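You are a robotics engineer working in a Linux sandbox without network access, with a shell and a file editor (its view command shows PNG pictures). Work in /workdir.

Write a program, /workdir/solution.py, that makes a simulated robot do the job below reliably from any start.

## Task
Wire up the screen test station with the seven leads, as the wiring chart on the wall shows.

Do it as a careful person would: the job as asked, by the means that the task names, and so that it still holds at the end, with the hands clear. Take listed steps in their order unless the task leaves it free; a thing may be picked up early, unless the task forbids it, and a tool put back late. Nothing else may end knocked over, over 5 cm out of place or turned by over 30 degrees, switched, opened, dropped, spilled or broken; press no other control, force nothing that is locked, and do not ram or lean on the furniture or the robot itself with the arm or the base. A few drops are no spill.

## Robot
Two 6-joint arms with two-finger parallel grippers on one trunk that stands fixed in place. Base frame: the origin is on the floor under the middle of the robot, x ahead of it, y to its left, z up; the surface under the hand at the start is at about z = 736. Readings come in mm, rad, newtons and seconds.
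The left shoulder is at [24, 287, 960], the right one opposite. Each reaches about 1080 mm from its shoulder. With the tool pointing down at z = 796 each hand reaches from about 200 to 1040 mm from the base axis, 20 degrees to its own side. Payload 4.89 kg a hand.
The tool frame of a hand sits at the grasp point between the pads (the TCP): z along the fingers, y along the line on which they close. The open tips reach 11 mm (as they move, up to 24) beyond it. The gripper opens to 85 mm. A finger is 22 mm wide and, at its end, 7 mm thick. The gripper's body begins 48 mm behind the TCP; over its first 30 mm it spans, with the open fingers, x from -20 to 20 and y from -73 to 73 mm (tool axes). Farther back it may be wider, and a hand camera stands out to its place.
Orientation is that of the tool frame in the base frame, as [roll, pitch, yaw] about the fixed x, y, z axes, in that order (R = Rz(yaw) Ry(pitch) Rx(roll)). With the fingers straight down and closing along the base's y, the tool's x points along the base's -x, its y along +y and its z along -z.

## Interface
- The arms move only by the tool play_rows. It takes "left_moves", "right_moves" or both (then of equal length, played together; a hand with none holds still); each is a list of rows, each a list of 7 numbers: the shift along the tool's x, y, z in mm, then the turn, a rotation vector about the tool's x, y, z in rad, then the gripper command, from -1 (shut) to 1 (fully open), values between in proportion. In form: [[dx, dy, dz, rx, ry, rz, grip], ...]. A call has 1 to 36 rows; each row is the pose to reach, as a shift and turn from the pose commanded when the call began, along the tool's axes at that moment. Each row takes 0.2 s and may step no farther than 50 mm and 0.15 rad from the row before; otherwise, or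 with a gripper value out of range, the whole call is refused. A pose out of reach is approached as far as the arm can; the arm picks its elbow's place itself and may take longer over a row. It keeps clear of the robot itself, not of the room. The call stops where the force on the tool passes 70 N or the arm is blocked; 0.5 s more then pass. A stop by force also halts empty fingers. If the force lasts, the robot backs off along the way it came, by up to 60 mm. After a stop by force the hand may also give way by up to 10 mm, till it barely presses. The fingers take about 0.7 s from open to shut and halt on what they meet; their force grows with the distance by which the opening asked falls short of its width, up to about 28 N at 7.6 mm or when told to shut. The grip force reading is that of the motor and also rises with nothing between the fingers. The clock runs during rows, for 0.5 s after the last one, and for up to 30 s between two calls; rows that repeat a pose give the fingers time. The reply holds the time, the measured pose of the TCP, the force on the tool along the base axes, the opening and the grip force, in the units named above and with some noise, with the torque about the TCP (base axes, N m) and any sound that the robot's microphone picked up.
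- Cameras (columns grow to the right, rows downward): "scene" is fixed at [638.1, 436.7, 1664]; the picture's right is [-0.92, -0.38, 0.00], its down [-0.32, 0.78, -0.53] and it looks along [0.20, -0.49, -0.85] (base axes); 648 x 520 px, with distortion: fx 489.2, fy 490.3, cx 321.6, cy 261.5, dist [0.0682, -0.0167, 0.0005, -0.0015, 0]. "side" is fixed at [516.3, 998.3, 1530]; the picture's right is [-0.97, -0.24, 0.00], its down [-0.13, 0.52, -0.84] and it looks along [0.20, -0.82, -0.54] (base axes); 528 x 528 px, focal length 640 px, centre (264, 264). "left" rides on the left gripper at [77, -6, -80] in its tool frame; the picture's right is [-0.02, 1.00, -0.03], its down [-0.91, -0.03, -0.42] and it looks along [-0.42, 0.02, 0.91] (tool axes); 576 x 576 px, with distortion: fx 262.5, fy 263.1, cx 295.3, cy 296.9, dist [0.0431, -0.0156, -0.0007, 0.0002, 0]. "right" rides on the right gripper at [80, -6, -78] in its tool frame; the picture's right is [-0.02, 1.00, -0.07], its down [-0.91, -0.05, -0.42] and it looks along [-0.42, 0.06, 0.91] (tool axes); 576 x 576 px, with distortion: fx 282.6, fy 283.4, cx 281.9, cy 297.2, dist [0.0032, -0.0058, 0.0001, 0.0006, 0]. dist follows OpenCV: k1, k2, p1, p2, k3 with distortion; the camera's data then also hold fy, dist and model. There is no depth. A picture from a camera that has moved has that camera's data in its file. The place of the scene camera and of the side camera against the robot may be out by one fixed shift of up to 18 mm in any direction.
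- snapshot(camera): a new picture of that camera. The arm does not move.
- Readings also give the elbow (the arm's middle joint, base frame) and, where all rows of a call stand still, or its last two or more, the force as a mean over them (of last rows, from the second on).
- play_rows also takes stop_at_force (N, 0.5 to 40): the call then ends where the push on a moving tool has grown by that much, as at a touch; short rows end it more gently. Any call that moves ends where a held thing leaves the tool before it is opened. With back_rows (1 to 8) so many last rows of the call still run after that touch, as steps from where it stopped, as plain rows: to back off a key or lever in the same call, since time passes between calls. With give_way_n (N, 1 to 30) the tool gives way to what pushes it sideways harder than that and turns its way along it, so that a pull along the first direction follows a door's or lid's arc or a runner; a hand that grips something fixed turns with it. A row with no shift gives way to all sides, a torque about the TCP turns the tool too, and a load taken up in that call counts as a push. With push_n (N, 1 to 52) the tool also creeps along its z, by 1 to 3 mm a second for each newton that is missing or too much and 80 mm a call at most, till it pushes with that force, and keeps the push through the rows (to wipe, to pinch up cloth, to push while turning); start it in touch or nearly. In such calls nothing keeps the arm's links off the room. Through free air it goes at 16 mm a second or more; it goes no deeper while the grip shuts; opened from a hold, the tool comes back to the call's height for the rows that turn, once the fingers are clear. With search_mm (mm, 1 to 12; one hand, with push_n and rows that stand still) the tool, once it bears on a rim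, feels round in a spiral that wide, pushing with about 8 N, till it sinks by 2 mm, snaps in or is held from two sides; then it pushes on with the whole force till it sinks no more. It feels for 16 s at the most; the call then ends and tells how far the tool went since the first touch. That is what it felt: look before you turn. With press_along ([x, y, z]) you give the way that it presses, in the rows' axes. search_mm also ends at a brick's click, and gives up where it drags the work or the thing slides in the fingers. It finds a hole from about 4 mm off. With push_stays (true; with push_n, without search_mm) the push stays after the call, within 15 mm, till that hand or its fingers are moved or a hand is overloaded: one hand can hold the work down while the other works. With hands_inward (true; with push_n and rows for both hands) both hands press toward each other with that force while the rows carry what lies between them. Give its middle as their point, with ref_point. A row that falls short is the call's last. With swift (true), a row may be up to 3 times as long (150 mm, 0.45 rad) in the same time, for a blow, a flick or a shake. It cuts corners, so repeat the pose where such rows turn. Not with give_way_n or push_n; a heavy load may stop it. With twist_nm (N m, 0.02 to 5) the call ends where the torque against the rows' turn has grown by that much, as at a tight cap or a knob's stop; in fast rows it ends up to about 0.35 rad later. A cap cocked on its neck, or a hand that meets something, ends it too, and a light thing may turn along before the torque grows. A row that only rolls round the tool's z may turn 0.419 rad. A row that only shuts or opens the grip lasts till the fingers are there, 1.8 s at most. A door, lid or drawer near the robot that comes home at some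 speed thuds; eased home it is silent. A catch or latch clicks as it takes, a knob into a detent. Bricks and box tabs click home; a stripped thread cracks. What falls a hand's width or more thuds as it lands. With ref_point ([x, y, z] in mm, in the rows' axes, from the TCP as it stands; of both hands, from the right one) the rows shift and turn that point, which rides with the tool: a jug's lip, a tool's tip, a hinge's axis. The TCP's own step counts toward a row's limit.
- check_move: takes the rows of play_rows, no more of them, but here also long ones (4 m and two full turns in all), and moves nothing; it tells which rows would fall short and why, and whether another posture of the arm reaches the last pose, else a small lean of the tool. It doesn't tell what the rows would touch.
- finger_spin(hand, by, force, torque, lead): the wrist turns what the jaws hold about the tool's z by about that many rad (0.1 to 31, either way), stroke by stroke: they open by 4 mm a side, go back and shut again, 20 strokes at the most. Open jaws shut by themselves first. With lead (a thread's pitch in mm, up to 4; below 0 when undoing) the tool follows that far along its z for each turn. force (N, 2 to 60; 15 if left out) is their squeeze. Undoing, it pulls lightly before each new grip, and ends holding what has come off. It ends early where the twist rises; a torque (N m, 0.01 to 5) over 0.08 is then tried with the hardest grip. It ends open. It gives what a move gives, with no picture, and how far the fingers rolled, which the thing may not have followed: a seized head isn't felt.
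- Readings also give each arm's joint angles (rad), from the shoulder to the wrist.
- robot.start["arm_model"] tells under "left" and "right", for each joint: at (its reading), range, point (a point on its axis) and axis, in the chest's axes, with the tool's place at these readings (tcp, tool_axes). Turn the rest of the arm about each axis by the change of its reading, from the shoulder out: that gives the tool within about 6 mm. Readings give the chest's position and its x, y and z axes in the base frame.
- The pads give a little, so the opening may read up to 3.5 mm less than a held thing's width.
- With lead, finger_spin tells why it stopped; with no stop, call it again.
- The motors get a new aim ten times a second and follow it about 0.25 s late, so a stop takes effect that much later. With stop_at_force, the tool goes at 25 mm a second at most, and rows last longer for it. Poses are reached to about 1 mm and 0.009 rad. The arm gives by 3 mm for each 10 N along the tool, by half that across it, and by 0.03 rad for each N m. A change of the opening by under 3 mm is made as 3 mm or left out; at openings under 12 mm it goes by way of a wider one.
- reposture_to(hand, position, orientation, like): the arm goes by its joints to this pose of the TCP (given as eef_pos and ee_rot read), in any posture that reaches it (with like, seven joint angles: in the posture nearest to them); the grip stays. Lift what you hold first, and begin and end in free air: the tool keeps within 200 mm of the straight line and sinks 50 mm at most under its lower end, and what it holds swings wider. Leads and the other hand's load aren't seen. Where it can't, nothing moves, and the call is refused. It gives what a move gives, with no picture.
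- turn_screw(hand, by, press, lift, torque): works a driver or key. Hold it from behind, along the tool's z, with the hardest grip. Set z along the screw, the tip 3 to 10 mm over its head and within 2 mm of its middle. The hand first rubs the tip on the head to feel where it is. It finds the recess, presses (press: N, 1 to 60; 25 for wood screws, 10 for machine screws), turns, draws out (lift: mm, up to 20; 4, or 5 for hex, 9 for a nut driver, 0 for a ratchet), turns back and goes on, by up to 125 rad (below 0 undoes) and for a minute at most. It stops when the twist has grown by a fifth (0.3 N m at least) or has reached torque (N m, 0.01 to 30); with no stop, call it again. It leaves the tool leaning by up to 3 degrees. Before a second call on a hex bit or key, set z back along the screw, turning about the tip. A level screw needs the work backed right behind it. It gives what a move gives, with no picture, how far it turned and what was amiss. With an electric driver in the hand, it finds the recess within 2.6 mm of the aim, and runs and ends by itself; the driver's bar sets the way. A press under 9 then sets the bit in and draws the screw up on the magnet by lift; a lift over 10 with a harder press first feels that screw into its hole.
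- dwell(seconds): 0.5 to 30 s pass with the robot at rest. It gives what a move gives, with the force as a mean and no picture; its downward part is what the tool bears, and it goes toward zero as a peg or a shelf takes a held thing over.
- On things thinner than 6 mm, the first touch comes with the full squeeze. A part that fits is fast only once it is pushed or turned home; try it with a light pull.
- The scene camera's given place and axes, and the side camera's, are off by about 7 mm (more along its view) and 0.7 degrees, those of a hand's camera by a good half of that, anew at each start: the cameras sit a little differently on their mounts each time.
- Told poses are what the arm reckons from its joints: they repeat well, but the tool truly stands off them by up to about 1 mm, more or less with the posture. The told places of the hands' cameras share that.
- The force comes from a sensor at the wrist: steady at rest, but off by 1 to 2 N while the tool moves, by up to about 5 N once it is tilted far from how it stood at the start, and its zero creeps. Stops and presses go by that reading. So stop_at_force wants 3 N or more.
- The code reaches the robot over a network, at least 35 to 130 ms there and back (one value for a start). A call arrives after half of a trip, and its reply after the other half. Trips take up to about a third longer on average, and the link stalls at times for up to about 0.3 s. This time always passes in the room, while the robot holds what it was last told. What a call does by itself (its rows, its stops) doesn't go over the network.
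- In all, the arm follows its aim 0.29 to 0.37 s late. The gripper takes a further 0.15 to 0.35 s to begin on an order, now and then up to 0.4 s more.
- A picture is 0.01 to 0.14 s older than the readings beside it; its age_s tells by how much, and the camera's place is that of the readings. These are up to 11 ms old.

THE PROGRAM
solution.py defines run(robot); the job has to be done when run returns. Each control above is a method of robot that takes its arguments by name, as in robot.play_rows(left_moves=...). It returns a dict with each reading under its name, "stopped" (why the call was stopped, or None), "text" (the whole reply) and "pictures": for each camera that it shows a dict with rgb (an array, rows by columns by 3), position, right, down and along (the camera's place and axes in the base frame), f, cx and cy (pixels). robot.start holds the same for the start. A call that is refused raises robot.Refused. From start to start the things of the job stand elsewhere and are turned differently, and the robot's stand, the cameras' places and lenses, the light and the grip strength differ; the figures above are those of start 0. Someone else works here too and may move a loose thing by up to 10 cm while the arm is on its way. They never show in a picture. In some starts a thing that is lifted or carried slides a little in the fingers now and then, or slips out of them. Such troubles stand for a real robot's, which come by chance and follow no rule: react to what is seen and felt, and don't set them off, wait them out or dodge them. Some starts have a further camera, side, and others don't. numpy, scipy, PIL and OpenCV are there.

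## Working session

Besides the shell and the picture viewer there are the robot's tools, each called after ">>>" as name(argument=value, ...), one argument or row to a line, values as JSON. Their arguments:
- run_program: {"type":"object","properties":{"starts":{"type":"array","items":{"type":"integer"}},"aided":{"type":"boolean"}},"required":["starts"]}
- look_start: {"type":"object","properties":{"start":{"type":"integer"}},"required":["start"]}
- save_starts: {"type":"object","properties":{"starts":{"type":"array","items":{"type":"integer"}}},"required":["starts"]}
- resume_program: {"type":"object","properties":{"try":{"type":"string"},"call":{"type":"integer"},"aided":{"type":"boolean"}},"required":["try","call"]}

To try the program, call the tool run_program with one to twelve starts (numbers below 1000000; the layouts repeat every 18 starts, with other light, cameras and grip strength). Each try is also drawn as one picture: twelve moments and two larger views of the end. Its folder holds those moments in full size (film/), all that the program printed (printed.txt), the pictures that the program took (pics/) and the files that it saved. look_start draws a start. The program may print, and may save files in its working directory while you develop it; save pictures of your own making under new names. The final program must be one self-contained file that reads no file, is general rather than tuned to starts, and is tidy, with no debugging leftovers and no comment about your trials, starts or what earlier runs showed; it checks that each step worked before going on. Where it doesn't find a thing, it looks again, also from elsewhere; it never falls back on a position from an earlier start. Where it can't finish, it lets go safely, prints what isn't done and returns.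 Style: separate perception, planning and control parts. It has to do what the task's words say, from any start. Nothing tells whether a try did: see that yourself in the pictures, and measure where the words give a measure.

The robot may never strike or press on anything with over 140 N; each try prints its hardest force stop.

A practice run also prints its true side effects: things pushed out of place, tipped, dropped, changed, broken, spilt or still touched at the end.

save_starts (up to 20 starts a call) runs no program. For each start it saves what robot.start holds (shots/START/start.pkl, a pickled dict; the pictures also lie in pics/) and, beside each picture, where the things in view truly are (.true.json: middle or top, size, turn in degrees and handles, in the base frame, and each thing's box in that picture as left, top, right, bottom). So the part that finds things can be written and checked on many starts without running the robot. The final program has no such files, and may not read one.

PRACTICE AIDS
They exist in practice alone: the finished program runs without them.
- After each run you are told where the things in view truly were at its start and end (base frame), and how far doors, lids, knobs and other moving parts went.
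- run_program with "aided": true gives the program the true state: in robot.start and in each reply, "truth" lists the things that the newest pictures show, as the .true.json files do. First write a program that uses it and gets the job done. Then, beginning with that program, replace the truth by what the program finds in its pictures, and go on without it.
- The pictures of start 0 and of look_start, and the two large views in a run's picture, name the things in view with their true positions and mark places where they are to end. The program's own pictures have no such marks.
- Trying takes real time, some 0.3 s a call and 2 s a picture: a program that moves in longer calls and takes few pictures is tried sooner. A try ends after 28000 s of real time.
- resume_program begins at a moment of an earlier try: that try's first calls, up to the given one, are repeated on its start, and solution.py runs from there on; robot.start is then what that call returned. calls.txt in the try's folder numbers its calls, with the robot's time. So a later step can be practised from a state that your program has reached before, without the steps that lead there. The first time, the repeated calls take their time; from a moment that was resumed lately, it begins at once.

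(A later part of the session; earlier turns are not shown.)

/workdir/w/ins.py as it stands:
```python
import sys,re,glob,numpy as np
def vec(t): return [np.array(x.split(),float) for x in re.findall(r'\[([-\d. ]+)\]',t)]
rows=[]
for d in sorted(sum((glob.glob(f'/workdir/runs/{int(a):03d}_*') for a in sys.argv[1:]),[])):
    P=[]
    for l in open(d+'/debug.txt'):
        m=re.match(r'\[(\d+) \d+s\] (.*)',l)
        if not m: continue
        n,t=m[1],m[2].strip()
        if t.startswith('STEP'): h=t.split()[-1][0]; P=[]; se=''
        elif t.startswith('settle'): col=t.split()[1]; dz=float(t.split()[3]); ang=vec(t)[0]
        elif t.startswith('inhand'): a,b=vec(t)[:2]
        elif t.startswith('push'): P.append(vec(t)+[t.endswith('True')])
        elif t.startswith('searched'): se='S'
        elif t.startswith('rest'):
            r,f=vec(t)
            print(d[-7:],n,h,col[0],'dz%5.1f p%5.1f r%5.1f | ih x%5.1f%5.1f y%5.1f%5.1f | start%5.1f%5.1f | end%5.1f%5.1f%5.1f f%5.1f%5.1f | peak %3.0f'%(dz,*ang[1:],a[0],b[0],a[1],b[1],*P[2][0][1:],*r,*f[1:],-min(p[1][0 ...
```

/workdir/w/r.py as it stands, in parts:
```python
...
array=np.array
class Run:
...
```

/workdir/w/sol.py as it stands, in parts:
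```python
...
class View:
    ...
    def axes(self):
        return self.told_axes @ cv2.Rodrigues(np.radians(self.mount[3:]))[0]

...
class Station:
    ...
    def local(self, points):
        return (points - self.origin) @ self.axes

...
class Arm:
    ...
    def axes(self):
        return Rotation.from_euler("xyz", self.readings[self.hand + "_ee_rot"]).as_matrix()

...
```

View /workdir/w/o.png

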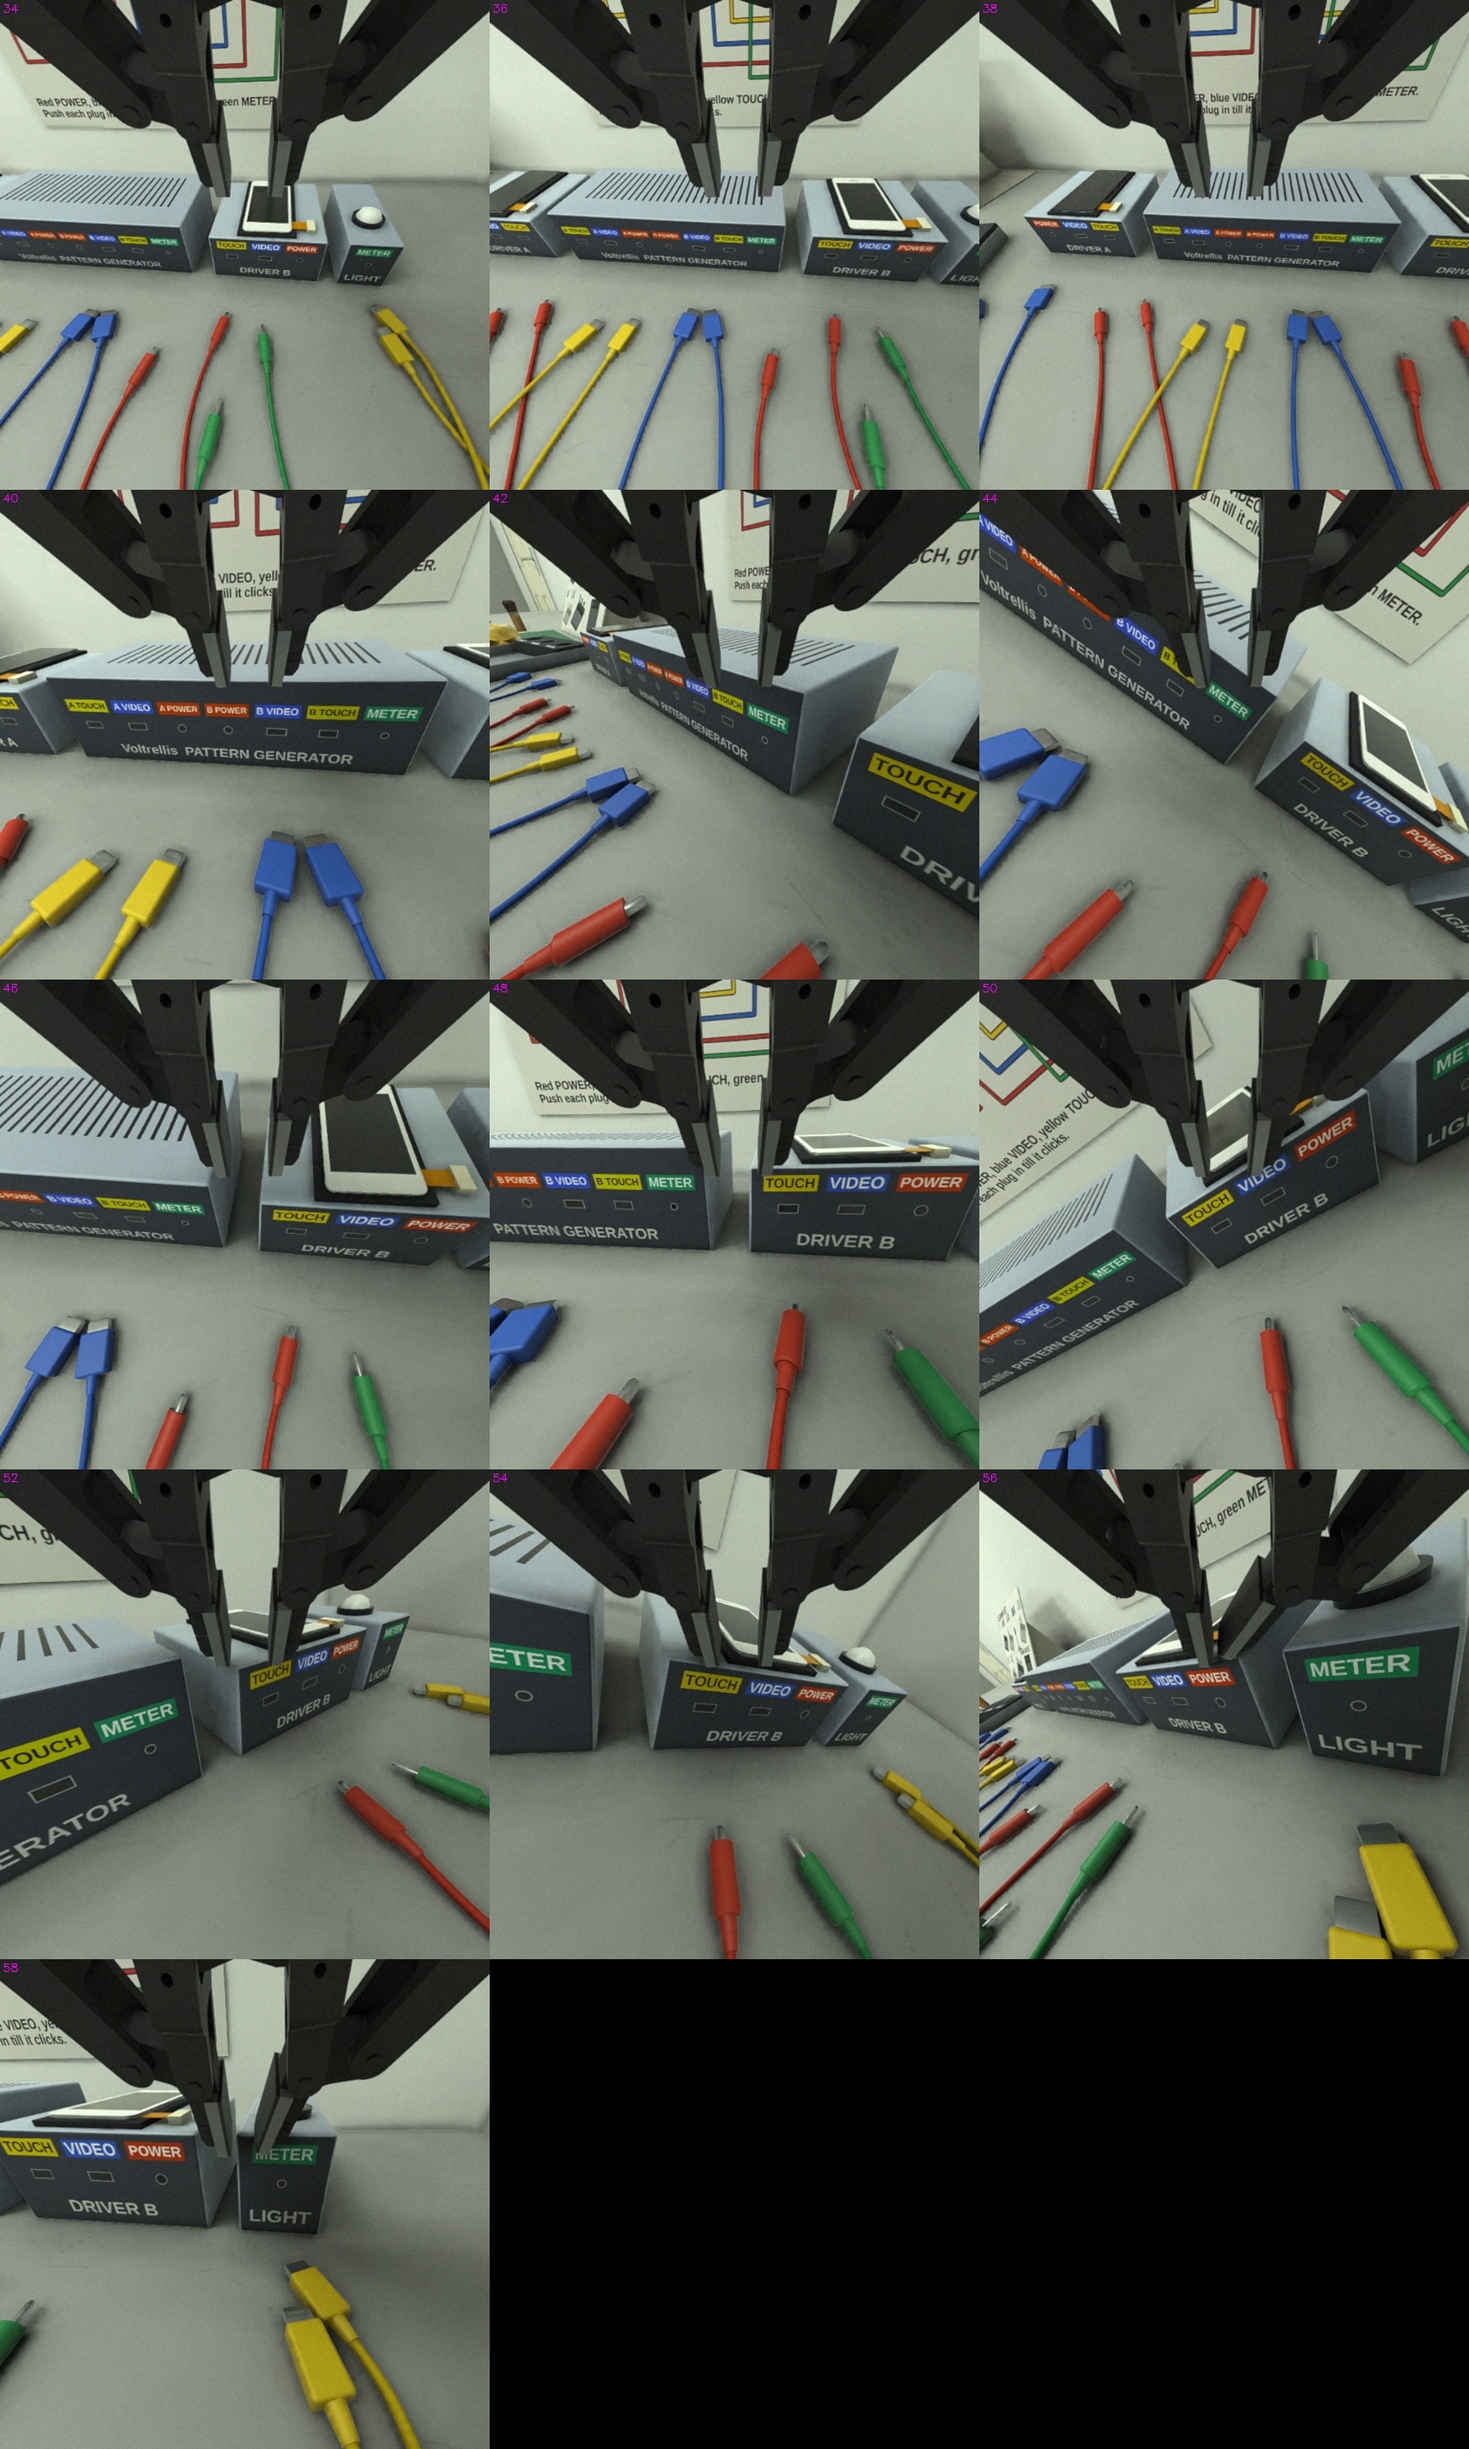

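```bash
cd /workdir && cat > w/pp.py <<'E'
import sys,glob,re,numpy as np,cv2
runs=sys.argv[1:]
P={}
for r in runs:
  for d in sorted(glob.glob('/workdir/runs/%03d_start*'%int(r))):
    cur=None
    for l in open(d+'/debug.txt'):
        if 'STEP (' in l: col=re.search(r"\('(\w+)'",l)[1]; cur=[]; P.setdefault(col,[]).append((d[-8:],cur))
        m=re.search(r'push \[(.*?)\] \[(.*?)\] (\S+) (\w+)',l)
        if m and cur is not None: cur.append([*map(float,m[1].split()),*map(float,m[2].split()),m[4]=='True'])
        if 'searched' in l: cur.append([np.nan]*7)
ims=[]
for col,L in P.items():
    im=np.full((480,640,3),255,np.uint8); X=lambda x:int((x+16)*28); Y=lambda f:int(460-f*11)
    for x in range(-16,7,2): cv2.line(im,(X(x),0),(X(x),480),(220,220,220)); cv2.putText(im,str(x),(X(x),475),0,.35,(0,0,0))
    for f in range(0,41,5): cv2.line(im,(0,Y(f)),(640,Y(f)),(220,220,220)); cv2.putText(im,str(f),(0,Y(f)),0,.35,(0,0,0))
    cv2.putText(im,col,(30,20),0,.7,(0,0,0))
    for d,c in L:
        if not c: continue
        c=np.array(c,float); s=np.isnan(c[:,0]).any(); ok=np.nanmax(c[:,6])>0
        k=(0,0,255) if not ok else (255,0,0) if s else (0,150,0)
        for a,b in zip(c,c[1:]):
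            if np.isnan(b[0]): break
            cv2.line(im,(X(a[0]),Y(-a[3])),(X(b[0]),Y(-b[3])),k if not b[6] else (180,180,180),1,cv2.LINE_AA)
    ims.append(im)
cv2.imwrite('/workdir/w/o.png',np.vstack([np.hstack(ims[:2]),np.hstack(ims[2:])]))
E
python3 w/pp.py 8 9; python3 w/ins.py 9 | tail -80 | cut -c1-170
```

```text
_start0 489 l b dz  0.7 p  0.8 r  0.0 | ih x -0.0 -0.9 y -0.0  0.9 | start  0.2 -0.2 | end  0.6  0.2 -0.4 f -0.3 -3.0 | peak  17 
_start0 564 r b dz -0.0 p  1.1 r -0.8 | ih x  0.7  0.9 y  1.3  0.4 | start  0.2 -0.4 | end  0.0 -0.4  0.1 f  0.2 -0.7 | peak  18 
_start0 613 r b dz -0.1 p  1.7 r -1.9 | ih x  0.7  0.6 y  1.4  0.7 | start  0.3 -0.6 | end  0.5 -0.5 -0.2 f  0.4 -5.4 | peak  23 S
_start0 657 l r dz  0.4 p  1.4 r  0.0 | ih x  0.2 -0.8 y  1.0  1.8 | start -0.5 -0.1 | end  0.1  0.0 -0.1 f  0.6 -0.4 | peak  15 
_start0 708 l r dz  0.8 p  1.3 r  0.0 | ih x  0.6 -1.1 y  1.0  1.9 | start -0.3  0.7 | end  5.3  0.9  0.6 f  1.7  0.5 | peak  27 
_start0 784 l r dz  0.7 p  1.4 r -0.0 | ih x -0.1 -0.7 y  0.8  1.6 | start  0.3  0.3 | end  1.9  1.1 -0.2 f  2.5 -1.7 | peak  19 
_start0 830 r r dz -0.3 p  1.8 r -0.0 | ih x  0.8  0.4 y  0.8  0.9 | start  0.7  0.0 | end -0.0 -0.7 -0.1 f -3.4 -0.2 | peak  16 
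_start0 904 r r dz -0.0 p  1.8 r  0.0 | ih x  0.7 -1.0 y  0.4  0.4 | start -0.0 -0.2 | end -0.3 -1.3 -0.4 f -3.5 -1.0 | peak  20 
_start0 980 r g dz -0.1 p  1.3 r -0.0 | ih x  0.7 -0.3 y  0.5  0.9 | start  0.6 -0.9 | end  2.4 -0.3  0.5 f -0.3  0.1 | peak  22 
_start1 319 l y dz  0.2 p  1.9 r  3.6 | ih x -0.2 -1.1 y  0.3 -0.3 | start  0.1 -0.1 | end -0.4 -0.6 -0.3 f -1.0  1.4 | peak  17 
_start1 363 l y dz  0.6 p  1.5 r  0.2 | ih x  0.5  0.4 y -0.1  0.0 | start -0.3  0.0 | end -0.1 -0.3  0.4 f  0.2  0.6 | peak  18 
_start1 436 r y dz  0.2 p  3.1 r  6.9 | ih x  0.4 -1.2 y  0.3  0.4 | start  0.3  0.2 | end  0.0  0.1 -0.7 f  0.6 -2.0 | peak  16 
_start1 481 r y dz  0.1 p  2.5 r -4.9 | ih x  0.8 -0.1 y -0.5  0.3 | start -0.1  0.4 | end -0.1 -0.0 -0.2 f -0.1 -0.3 | peak  17 
_start1 526 l b dz  0.7 p  1.2 r  2.7 | ih x -0.2 -0.1 y  0.1 -0.2 | start -0.3  0.2 | end -0.3 -0.4  0.2 f -0.4  0.6 | peak  16 
_start1 572 l b dz  0.3 p  1.3 r -1.1 | ih x -0.0 -0.2 y -0.0 -0.1 | start -0.3  0.6 | end -0.4 -0.2 -0.0 f  0.0 -4.1 | peak  20 
_start1 648 r b dz  1.2 p -1.7 r -3.8 | ih x  0.3 -0.8 y -0.1  0.3 | start -0.3  0.1 | end  0.5 -0.4 -0.2 f  0.7 -2.8 | peak  25 
_start1 693 r b dz -0.1 p  1.0 r -0.9 | ih x  0.3 -0.0 y  0.3  0.2 | start  0.2  0.3 | end  0.2 -0.1  0.1 f  2.0 -0.6 | peak  16 
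_start1 1071 r g dz  0.1 p  0.9 r -0.0 | ih x  0.6 -1.0 y  0.2  1.0 | start -0.3  0.8 | end  0.2 -0.1  0.1 f  0.4 -0.4 | peak  20 
_start1 1186 r r dz -0.1 p  1.9 r -0.0 | ih x  0.2 -0.3 y  0.8  0.9 | start  0.1 -0.1 | end  4.2 -1.2  0.1 f -3.6  0.8 | peak  29 
_start1 1239 r r dz  0.9 p -1.4 r  0.0 | ih x  0.2 -0.9 y  0.7  0.8 | start -0.3  0.4 | end  2.4 -1.4 -0.7 f -2.6 -0.6 | peak  21 
_start1 1286 r r dz  0.7 p  1.3 r -0.0 | ih x  0.9  0.2 y  0.4  0.7 | start  0.0  0.3 | end  0.4 -0.2  0.0 f  0.7 -0.8 | peak  22 
_start2 440 l y dz  0.1 p  3.3 r -3.7 | ih x  0.1 -0.9 y -0.1  0.0 | start  0.8 -0.4 | end -0.7 -0.3 -0.7 f  0.2  0.8 | peak  12 S
_start2 510 l y dz  0.1 p  1.9 r  1.1 | ih x  0.4 -0.7 y -0.1  0.1 | start  0.7 -0.4 | end -0.7 -0.4  0.3 f -0.4 -1.0 | peak  22 
_start2 581 r y dz -0.2 p  2.1 r  3.2 | ih x  1.0  0.8 y -0.0  0.3 | start -0.2  0.1 | end  0.2 -0.1  0.1 f  1.0 -0.7 | peak  24 
_start2 637 r y dz -0.3 p  2.4 r  1.8 | ih x  1.1 -0.5 y  0.8 -0.0 | start -0.4  0.3 | end  0.0  0.2  0.1 f  1.7  1.9 | peak  18 
_start2 708 l b dz -0.6 p  1.2 r  0.3 | ih x  0.1 -0.4 y  0.1  0.4 | start -0.2 -0.6 | end -0.1 -0.1 -0.2 f  1.2 -2.7 | peak  26 
_start2 778 l b dz -0.2 p  1.4 r -0.0 | ih x -0.4  0.5 y  0.1  0.4 | start  0.4  0.1 | end -0.7  0.0 -0.6 f -1.4 -2.8 | peak  20 
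_start2 833 l b dz -0.6 p  1.8 r -3.5 | ih x  0.6  0.4 y -0.1  0.1 | start  0.0  0.4 | end  0.0 -0.2  0.3 f  0.5 -0.5 | peak  13 
_start2 1131 l r dz  2.4 p -9.6 r  0.3 | ih x  1.0 -0.7 y -0.2  0.5 | start  0.1 -0.6 | end  0.1  1.0 -0.1 f  3.4  1.3 | peak  21 
_start2 1204 l r dz -0.1 p  0.7 r  0.0 | ih x  0.9  0.1 y  0.4  0.2 | start -0.2  0.2 | end -0.7 -0.0 -0.2 f  0.6  0.3 | peak  15 
_start2 1281 r g dz -0.5 p  1.3 r -0.0 | ih x  0.6  0.0 y  1.0 -0.2 | start  0.1 -0.4 | end -0.1 -0.1  0.2 f -1.0 -0.4 | peak  19 
_start2 1420 l r dz -1.0 p  3.8 r  0.1 | ih x  0.5 -0.3 y -0.1  0.4 | start  0.3 -0.2 | end  1.0  0.2 -1.5 f -1.7 -2.9 | peak  19 
_start2 1518 r r dz  1.4 p -4.5 r  0.2 | ih x  0.7 -0.5 y -0.0  0.5 | start  0.0  0.1 | end  0.4 -0.9 -0.1 f -3.8  1.6 | peak  21 
_start3 320 l y dz  0.1 p  3.0 r -5.0 | ih x  0.2 -0.8 y  0.5  0.3 | start  0.5 -0.2 | end -0.0 -0.5  0.2 f -2.7 -0.5 | peak  16 
_start3 366 l y dz  0.0 p  2.9 r -4.3 | ih x  0.7  0.1 y  0.6  0.8 | start  0.8 -0.1 | end  0.1 -0.3  0.5 f  0.2 -0.3 | peak  19 
_start3 411 r y dz  0.2 p  1.2 r  4.4 | ih x -0.1 -0.3 y  0.8  0.1 | start -0.1 -0.5 | end  0.4  0.2 -0.0 f -0.8 -0.3 | peak  19 
_start3 457 r y dz  0.1 p  0.7 r  3.0 | ih x  0.5 -0.7 y  0.4 -0.0 | start -0.3 -0.8 | end -0.0  0.6 -0.1 f  0.8 -2.3 | peak  21 
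_start3 501 l b dz  0.0 p  1.4 r  0.6 | ih x  0.7  0.4 y  0.5  0.1 | start -0.1  0.6 | end -0.2 -0.1  0.4 f -0.3 -0.3 | peak  17 
_start3 548 l b dz  0.1 p -0.0 r -1.8 | ih x  0.3 -0.2 y  0.2  0.5 | start  0.2 -0.2 | end  0.2 -0.3  0.1 f -2.2 -1.2 | peak  24 
_start3 593 r b dz  0.3 p  0.6 r -0.5 | ih x  0.3  0.4 y  0.6  0.2 | start  0.2  0.5 | end  0.4  0.1  0.0 f -0.2 -0.8 | peak  20 
_start3 638 r b dz  0.4 p  0.1 r -0.1 | ih x  0.6  0.2 y  0.5  0.4 | start  0.2 -0.3 | end -0.1 -0.1 -0.4 f -1.2 -3.1 | peak  17 
_start3 799 r g dz  0.5 p  0.4 r  0.0 | ih x  0.3 -0.5 y  0.2  0.8 | start  0.1 -0.5 | end  0.1  0.2 -0.0 f -0.8 -1.0 | peak  21 
_start3 847 r g dz  0.6 p  1.1 r  0.0 | ih x  0.8 -0.5 y  1.0  0.2 | start -0.2 -0.5 | end  1.2 -0.2 -0.6 f  0.0 -2.8 | peak  17 
_start3 895 l r dz -0.2 p  1.0 r -0.0 | ih x  0.3  0.1 y  0.7  1.0 | start  0.2 -0.5 | end  1.1  0.8 -0.3 f  2.9 -1.7 | peak  26 
_start3 942 l r dz -0.3 p  2.2 r  0.0 | ih x  1.1 -0.3 y  0.6  0.6 | start -0.2  0.0 | end -0.0 -0.3 -0.1 f -0.1 -0.2 | peak  22 
_start3 1119 r r dz  0.2 p  0.8 r -0.0 | ih x  0.2 -0.2 y  0.7  0.5 | start -0.0  0.7 | end  1.0 -1.3 -0.3 f -2.7  1.3 | peak  19 
_start3 1193 l r dz -0.0 p  1.5 r  0.0 | ih x  0.8  0.1 y  0.5  0.9 | start -0.8  0.5 | end -0.0 -0.4  0.5 f -3.8 -0.9 | peak  13 
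_start4 492 l y dz  1.5 p -3.3 r  1.8 | ih x  0.9 -0.3 y  0.4  0.4 | start -0.1  0.4 | end -0.5 -0.4  1.0 f -0.7  1.8 | peak  20 
_start4 538 l y dz  0.5 p  2.8 r -3.7 | ih x  0.5  0.0 y -0.0  0.9 | start  0.1  0.1 | end  0.8  0.1 -0.2 f -0.7 -0.8 | peak  16 
_start4 582 r y dz  0.3 p  2.9 r  5.7 | ih x  0.5 -1.0 y -0.5  0.2 | start -0.5 -0.2 | end  0.3  0.9  0.1 f  3.0 -0.3 | peak  18 
_start4 627 r y dz  0.6 p  0.9 r  2.7 | ih x  0.3 -0.4 y -0.5  0.1 | start -0.1 -0.5 | end  0.3  0.8 -0.3 f -0.0 -0.9 | peak  20 
_start4 702 l b dz  0.4 p  1.5 r -1.2 | ih x  0.5 -0.3 y -0.2  0.1 | start  0.0  0.7 | end  0.0  0.1  0.1 f  0.0 -2.5 | peak  23 
_start4 746 l b dz  0.5 p  1.7 r  1.4 | ih x  0.2 -0.0 y -0.1  0.3 | start -0.4 -0.2 | end  0.2  0.4  0.1 f -0.4 -1.3 | peak  15 
_start4 791 r b dz  0.2 p  0.7 r  1.5 | ih x -0.3 -0.6 y -0.3 -0.4 | start  0.1  0.2 | end  0.4  0.1 -0.5 f -0.1 -1.0 | peak  20 
_start4 923 r b dz  0.4 p  0.7 r  3.6 | ih x -0.2 -0.8 y -0.2 -0.3 | start  0.0  0.9 | end -0.3  0.4  0.1 f  1.6 -1.1 | peak  17 
_start4 1001 r g dz  0.1 p  1.1 r -0.0 | ih x -0.1 -1.2 y -1.0 -1.0 | start -0.1 -0.2 | end  0.3  0.5 -0.4 f  1.6 -2.8 | peak  20 
_start4 1048 r g dz  0.8 p  1.2 r  0.0 | ih x  0.1 -0.6 y -1.4 -0.2 | start  0.8 -0.1 | end  0.2  0.4 -0.0 f  2.3 -0.3 | peak  16 
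_start4 1264 l r dz -0.3 p  1.8 r -0.0 | ih x  0.6 -0.9 y  0.3  0.9 | start  0.5  1.2 | end -0.2  1.3  0.4 f  2.9 -0.6 | peak  20 
_start4 1310 l r dz  0.4 p  1.9 r  0.0 | ih x  0.9  0.6 y  0.6  0.2 | start -0.0  0.4 | end  0.4  0.3  0.5 f -0.1  0.0 | peak  15 
_start4 1384 r r dz  0.1 p  2.1 r -0.0 | ih x  0.5 -0.7 y -0.4 -0.2 | start  0.0  0.2 | end  0.1  0.5  0.1 f -0.4 -0.2 | peak  20 
_start5 316 l y dz  0.1 p  2.5 r -5.8 | ih x -0.0 -1.1 y -0.0  0.3 | start  0.5 -0.5 | end  0.1 -0.6 -0.3 f -0.6 -3.1 | peak  14 
_start5 362 l y dz  0.4 p  2.6 r  4.1 | ih x -0.3 -0.4 y  0.4  0.3 | start  0.1 -0.7 | end  0.3 -0.4 -0.1 f -0.4 -0.1 | peak  21 
_start5 436 r y dz -0.1 p  1.7 r  2.6 | ih x  0.2 -0.2 y -0.5 -0.9 | start -0.4 -0.3 | end -0.0  0.4  0.3 f -0.0  0.0 | peak  14 
_start5 480 r y dz  0.0 p  1.1 r  1.2 | ih x  0.7 -0.2 y -1.3 -0.5 | start  0.4  0.4 | end  0.4  0.7 -0.5 f  1.8 -0.9 | peak  16 
_start5 524 l b dz  0.7 p  2.5 r  3.3 | ih x -0.6 -0.6 y  0.2 -0.0 | start -0.5  0.6 | end  0.2 -0.5 -0.3 f  0.3 -3.5 | peak  17 
_start5 571 l b dz  0.2 p  1.7 r  0.4 | ih x -0.0 -0.3 y  0.0  0.2 | start  0.5 -0.1 | end  0.5 -0.1  0.1 f -0.0  0.6 | peak  25 
_start5 644 r b dz  0.2 p  0.7 r -0.5 | ih x  0.4 -0.2 y -0.5 -0.6 | start  0.4  0.2 | end  0.5  0.1 -0.3 f -0.1 -1.2 | peak  18 
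_start5 690 r b dz  0.2 p  1.9 r  1.5 | ih x  0.2 -0.1 y  0.0 -0.2 | start  0.4  0.2 | end -0.0  0.5  0.2 f  1.9 -1.0 | peak  21 
_start5 738 r g dz  0.5 p  0.8 r  0.0 | ih x  0.8 -0.6 y -1.5 -1.3 | start  0.2 -0.4 | end  0.9  0.1  0.2 f -0.5  0.1 | peak  18 
_start5 786 r g dz -0.0 p  1.8 r -0.0 | ih x  1.5 -0.4 y -0.7 -1.2 | start -0.1 -0.8 | end  0.2  0.3  0.1 f  2.1 -0.2 | peak  13 
_start5 836 l r dz  0.2 p  1.2 r -0.0 | ih x  0.2 -0.7 y  0.4  0.6 | start -0.4 -0.0 | end  4.8  0.9  0.1 f  2.4  0.7 | peak  26 
_start5 917 l r dz  0.1 p  2.6 r -0.0 | ih x -0.3 -0.9 y  0.5  0.6 | start  0.6 -0.0 | end  4.7 -0.2  1.3 f -0.2  0.2 | peak  24 
_start5 972 l r dz -0.2 p  1.7 r -0.0 | ih x  0.6 -0.1 y -0.3  0.0 | start  0.3  0.4 | end  4.5 -0.4  1.4 f  0.7  2.6 | peak  26 
_start5 1117 l b dz  0.5 p  2.9 r -1.5 | ih x -0.2 -0.8 y  0.1 -0.1 | start -0.2 -0.3 | end -0.1 -0.3  0.2 f -0.1 -0.6 | peak  14 
_start5 1168 l r dz  0.1 p  0.8 r -0.0 | ih x  0.1 -1.3 y  0.1  0.4 | start -0.5  0.2 | end  5.2  0.7  1.2 f  2.0  3.1 | peak  27 
_start5 1248 l r dz  0.6 p  1.4 r -0.0 | ih x  0.1 -0.9 y  0.5  0.4 | start -0.0 -0.4 | end  5.8  0.9  1.6 f  2.8  3.2 | peak  22 
_start5 1298 l r dz  0.4 p  1.9 r  0.0 | ih x -0.9 -0.8 y  0.4  0.4 | start -0.1  0.1 | end  4.1 -0.1  0.3 f -0.7  0.6 | peak  26 
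_start5 1350 r r dz  0.1 p  0.8 r  0.0 | ih x  0.9 -0.0 y -1.6 -1.3 | start -0.1 -0.2 | end  0.8 -0.8 -0.3 f -2.9 -0.7 | peak  22 
_start5 1394 l r dz  0.6 p  1.8 r -0.0 | ih x  0.4 -0.3 y  0.8  0.8 | start  0.5  0.0 | end  0.2  0.1 -0.0 f  0.8  0.0 | peak  15 
_start5 1440 l r dz  0.1 p  1.7 r  0.0 | ih x  0.2 -0.8 y  0.9  0.4 | start -0.2  0.1 | end  0.9 -0.2 -0.6 f -2.1 -0.6 | peak  22 
```

View /workdir/w/o.png

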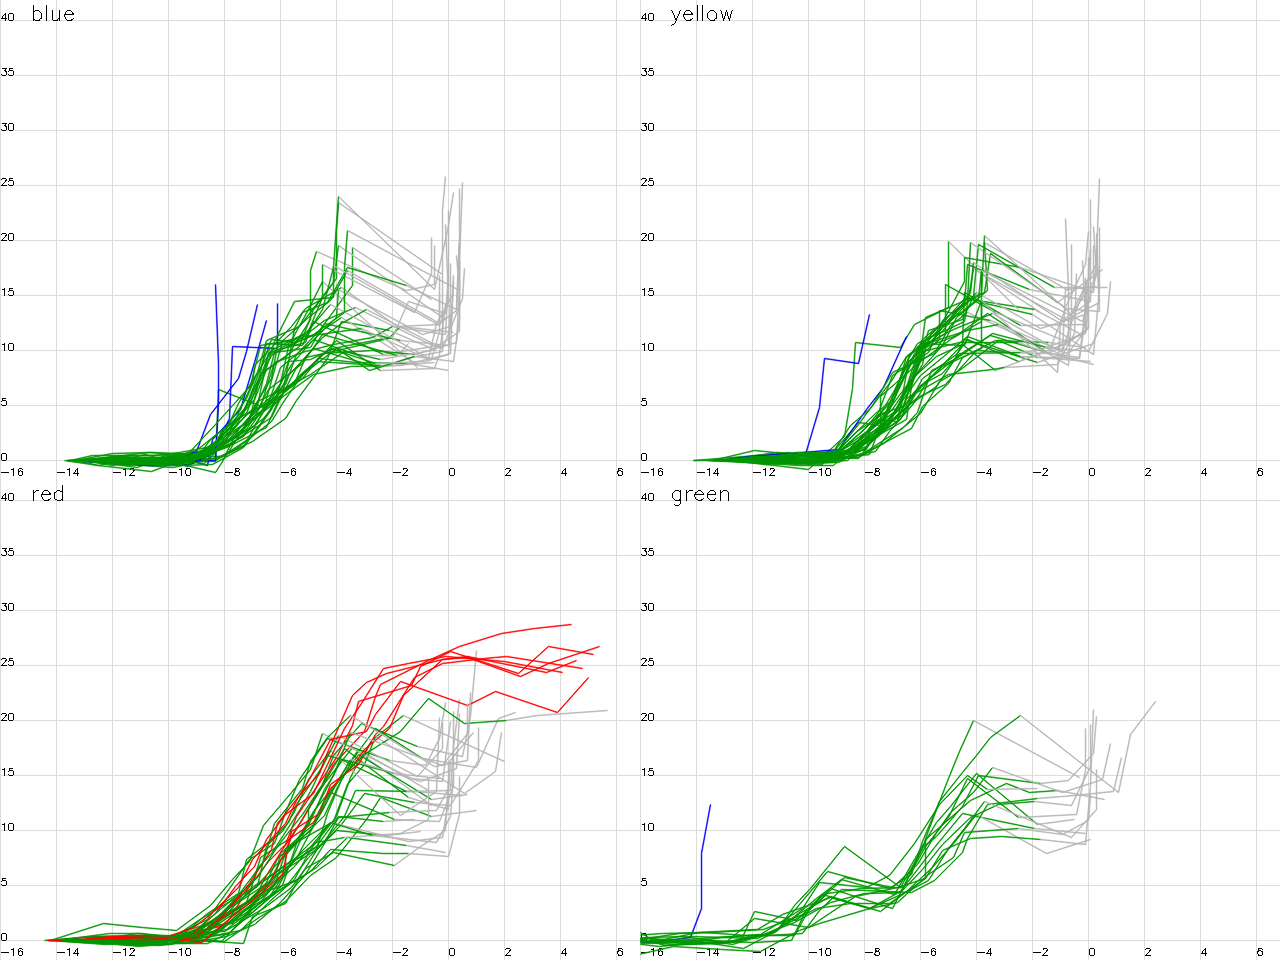

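```bash
cd /workdir && cat > w/pd.py <<'E'
from r import *
R=Run(sys.argv[1]); a,b=map(int,sys.argv[2:4]); st=R.st
T={n:t for n,t in R.lines if 'push' in t or 'rest' in t}
for i in range(a,b+1):
    n,kw,r=R.L[i]
    if n!='play_rows': continue
    h='left' if 'left_moves' in kw else 'right'
    A=Rotation.from_euler('xyz',r[h+'_ee_rot']).as_matrix()@np.diag([-1,1,-1])
    e=Rotation.from_matrix(st.axes.T@A).as_euler('ZYX',degrees=True)
    print(i,st.local(np.array(r[h+'_eef_pos'])),e,'F',st.axes.T@r[h+'_contact_force'],'T',(1000*st.axes.T@r[h+'_wrist_torque']).astype(int),r[h+'_grip_width'],r[h+'_gripper_force'],T.get(i,'')[7:26], r['stopped'] and 'STOP' or '', 'heard' in r['text'] and r['text'].split('heard')[1][:12] or '')
E
cd w; python3 pd.py 9/5 819 838; echo; python3 pd.py 9/5 1383 1394; echo;  python3 pd.py 9/5 902 918
```

```text
819 [-31.3 277.7  59.8] [  0.5 -12.4  -0.1] F [ 0.  -0.6 -0.1] T [ 81 -26  60] 11.1 34.4  [-10.3  -0.4  -0.   
820 [-29.8 278.4  59.1] [  0.5 -12.4  -0.1] F [ 0.4 -0.8 -0.2] T [119  24  60] 11.1 34.2  [-8.8  0.2 -0.7] [  
821 [-28.6 278.7  59.5] [  0.6 -12.3  -0. ] F [-1.8  1.2  0.2] T [139  15 100] 11.1 33.1  [-7.7  0.6 -0.4] [  
822 [-28.1 278.7  59.5] [  0.6 -12.3  -0. ] F [-2.9  0.7  0.6] T [188  47 100] 11.1 34.2  [-7.2  0.7 -0.4] [  
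823 [-26.9 279.   59.8] [  0.8 -12.1  -0. ] F [-5.8  1.8  1.5] T [207  77 140] 11.1 33.8  [-5.9  1.  -0.2] [  
824 [-26.5 279.   59.8] [  0.6 -12.   -0. ] F [-9.7  1.7  2. ] T [166 106 120] 11.1 33.8  [-5.6  0.9 -0.2] [  
825 [-25.5 279.   59.8] [  0.6 -11.9  -0. ] F [-11.3   1.2   1.7] T [163 166 110] 11.1 34.6  [-4.6  0.9 -0.3] [  
826 [-25.  279.1  59.8] [  0.6 -11.7   0. ] F [-13.8   0.8   2.1] T [152 195 100] 11.1 33.6  [-4.2  1.  -0.4] [  
827 [-24.  279.   59.6] [  0.6 -11.6   0. ] F [-15.8   1.8   1.9] T [141 225 120] 11.1 33.6  [-3.2  0.9 -0.6] [  
828 [-23.3 278.9  59. ] [  0.6 -11.4   0. ] F [-18.5   1.4   2.7] T [158 316 120] 11.1 33.4  [-2.6  0.8 -1.3] [  
829 [-23. 279.  59.] [  0.6 -11.3   0. ] F [-19.2   1.3   1.8] T [156 366 120] 11.1 33.6  [-2.3  0.9 -1.4] [  
830 [-21.7 279.1  59.4] [  0.6 -11.    0.1] F [-23.7   1.7   2.7] T [193 447 130] 11.1 33.8  [-1.2  1.  -1.1] [  
831 [-20.7 278.9  59.4] [  0.6 -10.9   0.1] F [-24.9   1.8   3.6] T [179 547 130] 11.1 33.7  [-0.2  0.8 -1.2] [  
832 [-19.2 279.1  59.6] [  0.7 -10.8  -0. ] F [-25.4   0.8   3.7] T [158 576 110] 11.1 34.0  [ 1.3  1.  -1. ] [  
833 [-18.4 279.1  59.7] [  0.7 -10.8   0.1] F [-25.6   1.7   5.3] T [177 587 130] 11.1 34.0  [ 2.1  1.  -0.9] [  
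834 [-15.7 279.   60.1] [  0.7 -10.9  -0. ] F [-24.5   1.9   5.5] T [150 526 100] 11.1 34.0  [ 4.8  0.9 -0.5] [  
835 [-16.1 279.1  60. ] [  0.7 -12.   -0. ] F [-4.1  1.   1.3] T [144 155  80] 11.1 34.4   
836 [-16.2 279.1  60. ] [  0.6 -12.2  -0. ] F [-0.9  1.8  0.7] T [146  95  90] 11.1 33.5  [4.8 0.9 0.1] [-1.  
837 [-17.4 278.9  60.6] [  0.6 -12.5  -0.1] F [-1.9 -1.1  3. ] T [179  16  70] 0.0 23.9  STOP 
838 [-19.5 276.9  64.6] [  0.6 -12.5  -0.1] F [ 0.7 -0.7 -0.1] T [127  74  50] 0.0 27.6  STOP 

1383 [-31.3   0.7  59.8] [ -0.2 -12.9  -0.2] F [ 0.3 -1.1  0.5] T [159   6  80] 11.1 34.2  [-10.4   0.5   0.   
1384 [-30.1   0.4  59.6] [ -0.2 -12.9  -0.2] F [ 0.2 -1.1  0.4] T [149   5  80] 11.1 34.1  [-9.2  0.2 -0.2] [  
1385 [-29.    0.1  59.9] [ -0.2 -12.9  -0.2] F [-1.9 -1.1  0.4] T [139   5  80] 11.1 33.4  [-8.1 -0.1  0.1] [  
1386 [-27.3   0.1  59.9] [ -0.  -12.8  -0.2] F [-4.7 -0.5  0.6] T [129  24  90] 11.1 34.1  [-6.4 -0.   0.1] [  
1387 [-26.5   0.   59.7] [ -0.  -12.7  -0.1] F [-6.2 -0.3  1. ] T [178  46 110] 11.1 33.7  [-5.7 -0.1 -0.2] [  
1388 [-26.   0.  60.] [ -0.  -12.6  -0.1] F [-7.5  0.1  1.6] T [136  95 100] 11.1 33.5  [-5.2 -0.   0.1] [  
1389 [-25.   -0.1  59.9] [ -0.  -12.5  -0. ] F [-10.1   0.9   2.7] T [206  87 140] 11.1 33.5  [-4.2 -0.2 -0.1] [  
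1390 [-23.5  -0.2  60.2] [ -0.  -12.5  -0.1] F [-8.9  0.4  2.4] T [166  96 110] 11.1 34.1  [-2.7 -0.2  0.2] [  
1391 [-21.2  -0.1  60. ] [ -0.  -12.5  -0.1] F [-8.3  0.8  2.2] T [143 165 130] 11.1 34.0  [-0.4 -0.2  0. ] [  : snap
1392 [-20.7   0.1  60.1] [ -0.  -12.5  -0. ] F [-10.7   1.8   2.4] T [153 175 120] 11.1 33.5  [0.1 0.1 0.1] [-11  
1393 [-20.5   0.   60.1] [ -0.2 -12.3   0. ] F [-14.6   1.7   3.3] T [191 227 150] 11.1 33.4  [ 0.2 -0.   0. ] [  
1394 [-20.7   0.2  59.8] [ -0.2 -12.8  -0.2] F [-0.6 -0.4  0.2] T [87 63 70] 11.1 33.9  [ 0.2  0.1 -0. ] [  

902 [-29.3  38.4  60.4] [  0.1 -13.4   0.1] F [-2.3  0.3  0.1] T [118  54  80] 11.1 33.7  [-8.5 -0.1  0. ] [  
903 [-28.2  38.5  60.4] [  0.1 -13.2  -0. ] F [-4.8 -0.2  0.6] T [126  84  70] 11.1 34.0  [-7.5 -0.1 -0.1] [  
904 [-27.7  38.4  60.6] [  0.1 -13.1  -0. ] F [-7.3 -1.   1.2] T [116  94  50] 11.1 33.9  [-7.  -0.2  0.1] [  
905 [-26.4  38.3  60.4] [  0.1 -12.9   0.1] F [-10.6   0.2   1.6] T [153 185  90] 11.1 33.8  [-5.8 -0.2 -0.3] [  
906 [-25.9  38.3  60.4] [  0.1 -12.8   0.1] F [-12.6   0.7   1.8] T [151 225 100] 11.1 33.4  [-5.4 -0.3 -0.3] [  
907 [-25.4  38.2  60.4] [  0.1 -12.7   0.1] F [-14.8   0.    1.5] T [180 257  90] 11.1 33.7  [-4.9 -0.3 -0.3] [  
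908 [-24.6  38.1  60.7] [  0.1 -12.4   0.2] F [-18.2   1.4   1.7] T [196 347 120] 11.1 34.4  [-4.2 -0.4 -0.2] [  
909 [-23.3  38.4  60.5] [  0.1 -12.3   0.1] F [-18.9   0.6   1.3] T [186 357 100] 11.1 33.7  [-2.9 -0.2 -0.5] [  
910 [-22.9  38.2  59.9] [  0.1 -12.2   0.2] F [-20.4   0.5   1.7] T [185 397 110] 11.1 33.6  [-2.6 -0.3 -1.1] [  
911 [-21.9  38.4  59.8] [  0.1 -12.    0.3] F [-23.5   1.7   2.5] T [259 550 130] 11.1 33.4  [-1.7 -0.  -1.3] [  
912 [-19.6  38.3  60.4] [  0.1 -12.1   0.1] F [-21.2   0.5   2.5] T [201 497 130] 11.1 33.5  [ 0.7 -0.2 -0.7] [  
913 [-18.5  38.4  60.4] [  0.1 -12.    0.1] F [-22.6  -0.2   2.7] T [208 558 140] 11.1 33.9  [ 1.7 -0.1 -0.7] [  
914 [-16.4  38.6  61.4] [  0.1 -12.1   0.2] F [-20.7   2.    3.2] T [172 476 100] 10.7 34.3  [3.9 0.1 0.3] [-20  
915 [-15.3  38.6  61.8] [ -0.  -12.1   0.2] F [-23.9   1.6   4.7] T [230 529  50] 10.7 33.8  [5.  0.  0.7] [-23  
916 [-15.7  38.6  61.7] [  0.1 -12.8  -0. ] F [-7.2 -0.6  1.4] T [160 266  30] 10.7 33.2   
917 [-16.1  38.3  61.7] [  0.2 -13.4  -0.1] F [-0.3 -1.   0.1] T [87 63 80] 10.7 33.9  [ 4.7 -0.2  1.3] [  
918 [-19.2  38.3  61.3] [  0.1 -13.1   0. ] F [-5.7 -0.6  0.8] T [124 134  60] 10.5 33.6  STOP 
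```

```bash
cd /workdir && grep -h "left the tool" runs/009*/debug.txt | wc -l; grep -c "thud" runs/009*/calls.txt; cd w; python3 -c "
from r import *
for s in range(6):
    R=Run('9/%d'%s)
    print(s,[(i,l) for i,(n,kw,r) in enumerate(R.L) if n=='play_rows' for l in r['text'].splitlines() if l.startswith('heard') and l!='heard: snap'])
    print(s,[(i,r['stopped'][:110]) for i,(n,kw,r) in enumerate(R.L) if n=='play_rows' and r['stopped'] and 'as much as' not in r['stopped']])
"; grep STEP ../runs/009_start1/debug.txt | cut -c1-100; python3 r.py m 9/1 0 800
```

```text
2
runs/009_start0/calls.txt:0
runs/009_start1/calls.txt:0
runs/009_start2/calls.txt:0
runs/009_start3/calls.txt:0
runs/009_start4/calls.txt:0
runs/009_start5/calls.txt:0
0 []
0 [(1144, 'stopped in row 8 (right hand): the arm was blocked (forearm on something outside); the commanded pose is now t'), (1202, 'stopped in row 8 (right hand): the arm was blocked (forearm on something outside); the commanded pose is now t'), (1260, 'stopped in row 7 (right hand): the arm was blocked (forearm on something outside); the commanded pose is now t')]
1 []
1 []
2 []
2 [(437, 'stopped in row 5 (left hand): it sank and bears again, or is held from two sides; the commanded pose is now th')]
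3 []
3 [(1037, 'stopped in row 4 (right hand): the force on the tool passed its limit at 86 N (the readings are from after the')]
4 []
4 []
5 [(1001, 'heard: pop')]
5 [(838, 'stopped in row 2 (left hand): the held thing left the tool; the commanded pose is now the measured one'), (1170, 'stopped in row 2 (left hand): the held thing left the tool; the commanded pose is now the measured one')]
[88 122s] STEP ('green', 'meter') [-167.5 -206.4    7. ] -> None right
[117 171s] STEP ('green', 'meter') [-135.7 -247.4    7. ] -> None right
[146 223s] STEP ('red', 'B') [-123.9 -132.     7. ] -> None right
[175 276s] STEP ('red', 'B') [-124.3 -193.     7. ] -> None right
[204 328s] STEP ('red', 'A') [-106.8  170.5    7. ] -> None left
[233 383s] STEP ('red', 'A') [-91.  123.8   7. ] -> None left
[262 439s] STEP ('blue', 'B') [-88.3 -70.9   7. ] -> None right
[291 496s] STEP ('yellow', 'A') [-169.8   46.3    7. ] -> driver A left
[335 559s] STEP ('yellow', 'A') [-108.9   -4.8    7. ] -> pattern generator left
[379 621s] STEP ('yellow', 'B') [ -50.6 -373.2    7. ] -> driver B right
[408 670s] STEP ('yellow', 'B') [-105.7 -377.9    7. ] -> driver B right
[452 734s] STEP ('yellow', 'B') [ -88.3 -333.1    7. ] -> pattern generator right
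[497 800s] STEP ('blue', 'A') [-81.4 259.9   7. ] -> pattern generator left
[542 863s] STEP ('blue', 'A') [-104.5  322.1    7. ] -> driver A left
[588 925s] STEP ('blue', 'B') [-117.7  -44.3    7. ] -> pattern generator right
[617 973s] STEP ('blue', 'B') [-310.7 -145.3    7. ] -> driver B right
[664 1041s] STEP ('blue', 'B') [-138.3   -0.5    7. ] -> pattern generator right
[709 1103s] STEP ('red', 'A') [-343.3  169.7    7. ] -> pattern generator right
[738 1152s] STEP ('red', 'A') [-373.2  117.4    7. ] -> driver A left
[768 1198s] STEP ('red', 'A') [-375.6  137.     7. ] -> driver A left
[798 1245s] STEP ('red', 'A') [-362.9  157.7    7. ] -> pattern generator right
[829 1293s] STEP ('red', 'A') [-369.1  121.9    7. ] -> driver A left
[859 1340s] STEP ('red', 'A') [-340.2  129.7    7. ] -> pattern generator right
[890 1384s] STEP ('red', 'A') [-362.2  107.5    7. ] -> driver A left
[920 1427s] STEP ('red', 'A') [-357.7   91.4    7. ] -> driver A left
[949 1473s] STEP ('red', 'A') [-362.7   31.6    7. ] -> pattern generator right
[975 1512s] STEP ('green', 'meter') [-291.3 -274.4    7. ] -> light meter right
[1007 1576s] STEP ('green', 'meter') [ -99.9 -383.7    7. ] -> light meter right
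[1039 1634s] STEP ('green', 'meter') [-311.5 -205.8    7. ] -> pattern generator right
[1087 1705s] STEP ('green', 'meter') [-100.5 -411.5    7. ] -> light meter right
[1119 1764s] STEP ('green', 'meter') [-150.5 -387.1    7. ] -> light meter right
[1151 1824s] STEP ('red', 'B') [-293.  -158.8    7. ] -> driver B right
[1207 1909s] STEP ('red', 'B') [-134.2 -282.1    7. ] -> driver B right
[1255 1973s] STEP ('red', 'B') [-347.2 -100.8    7. ] -> pattern generator right
```

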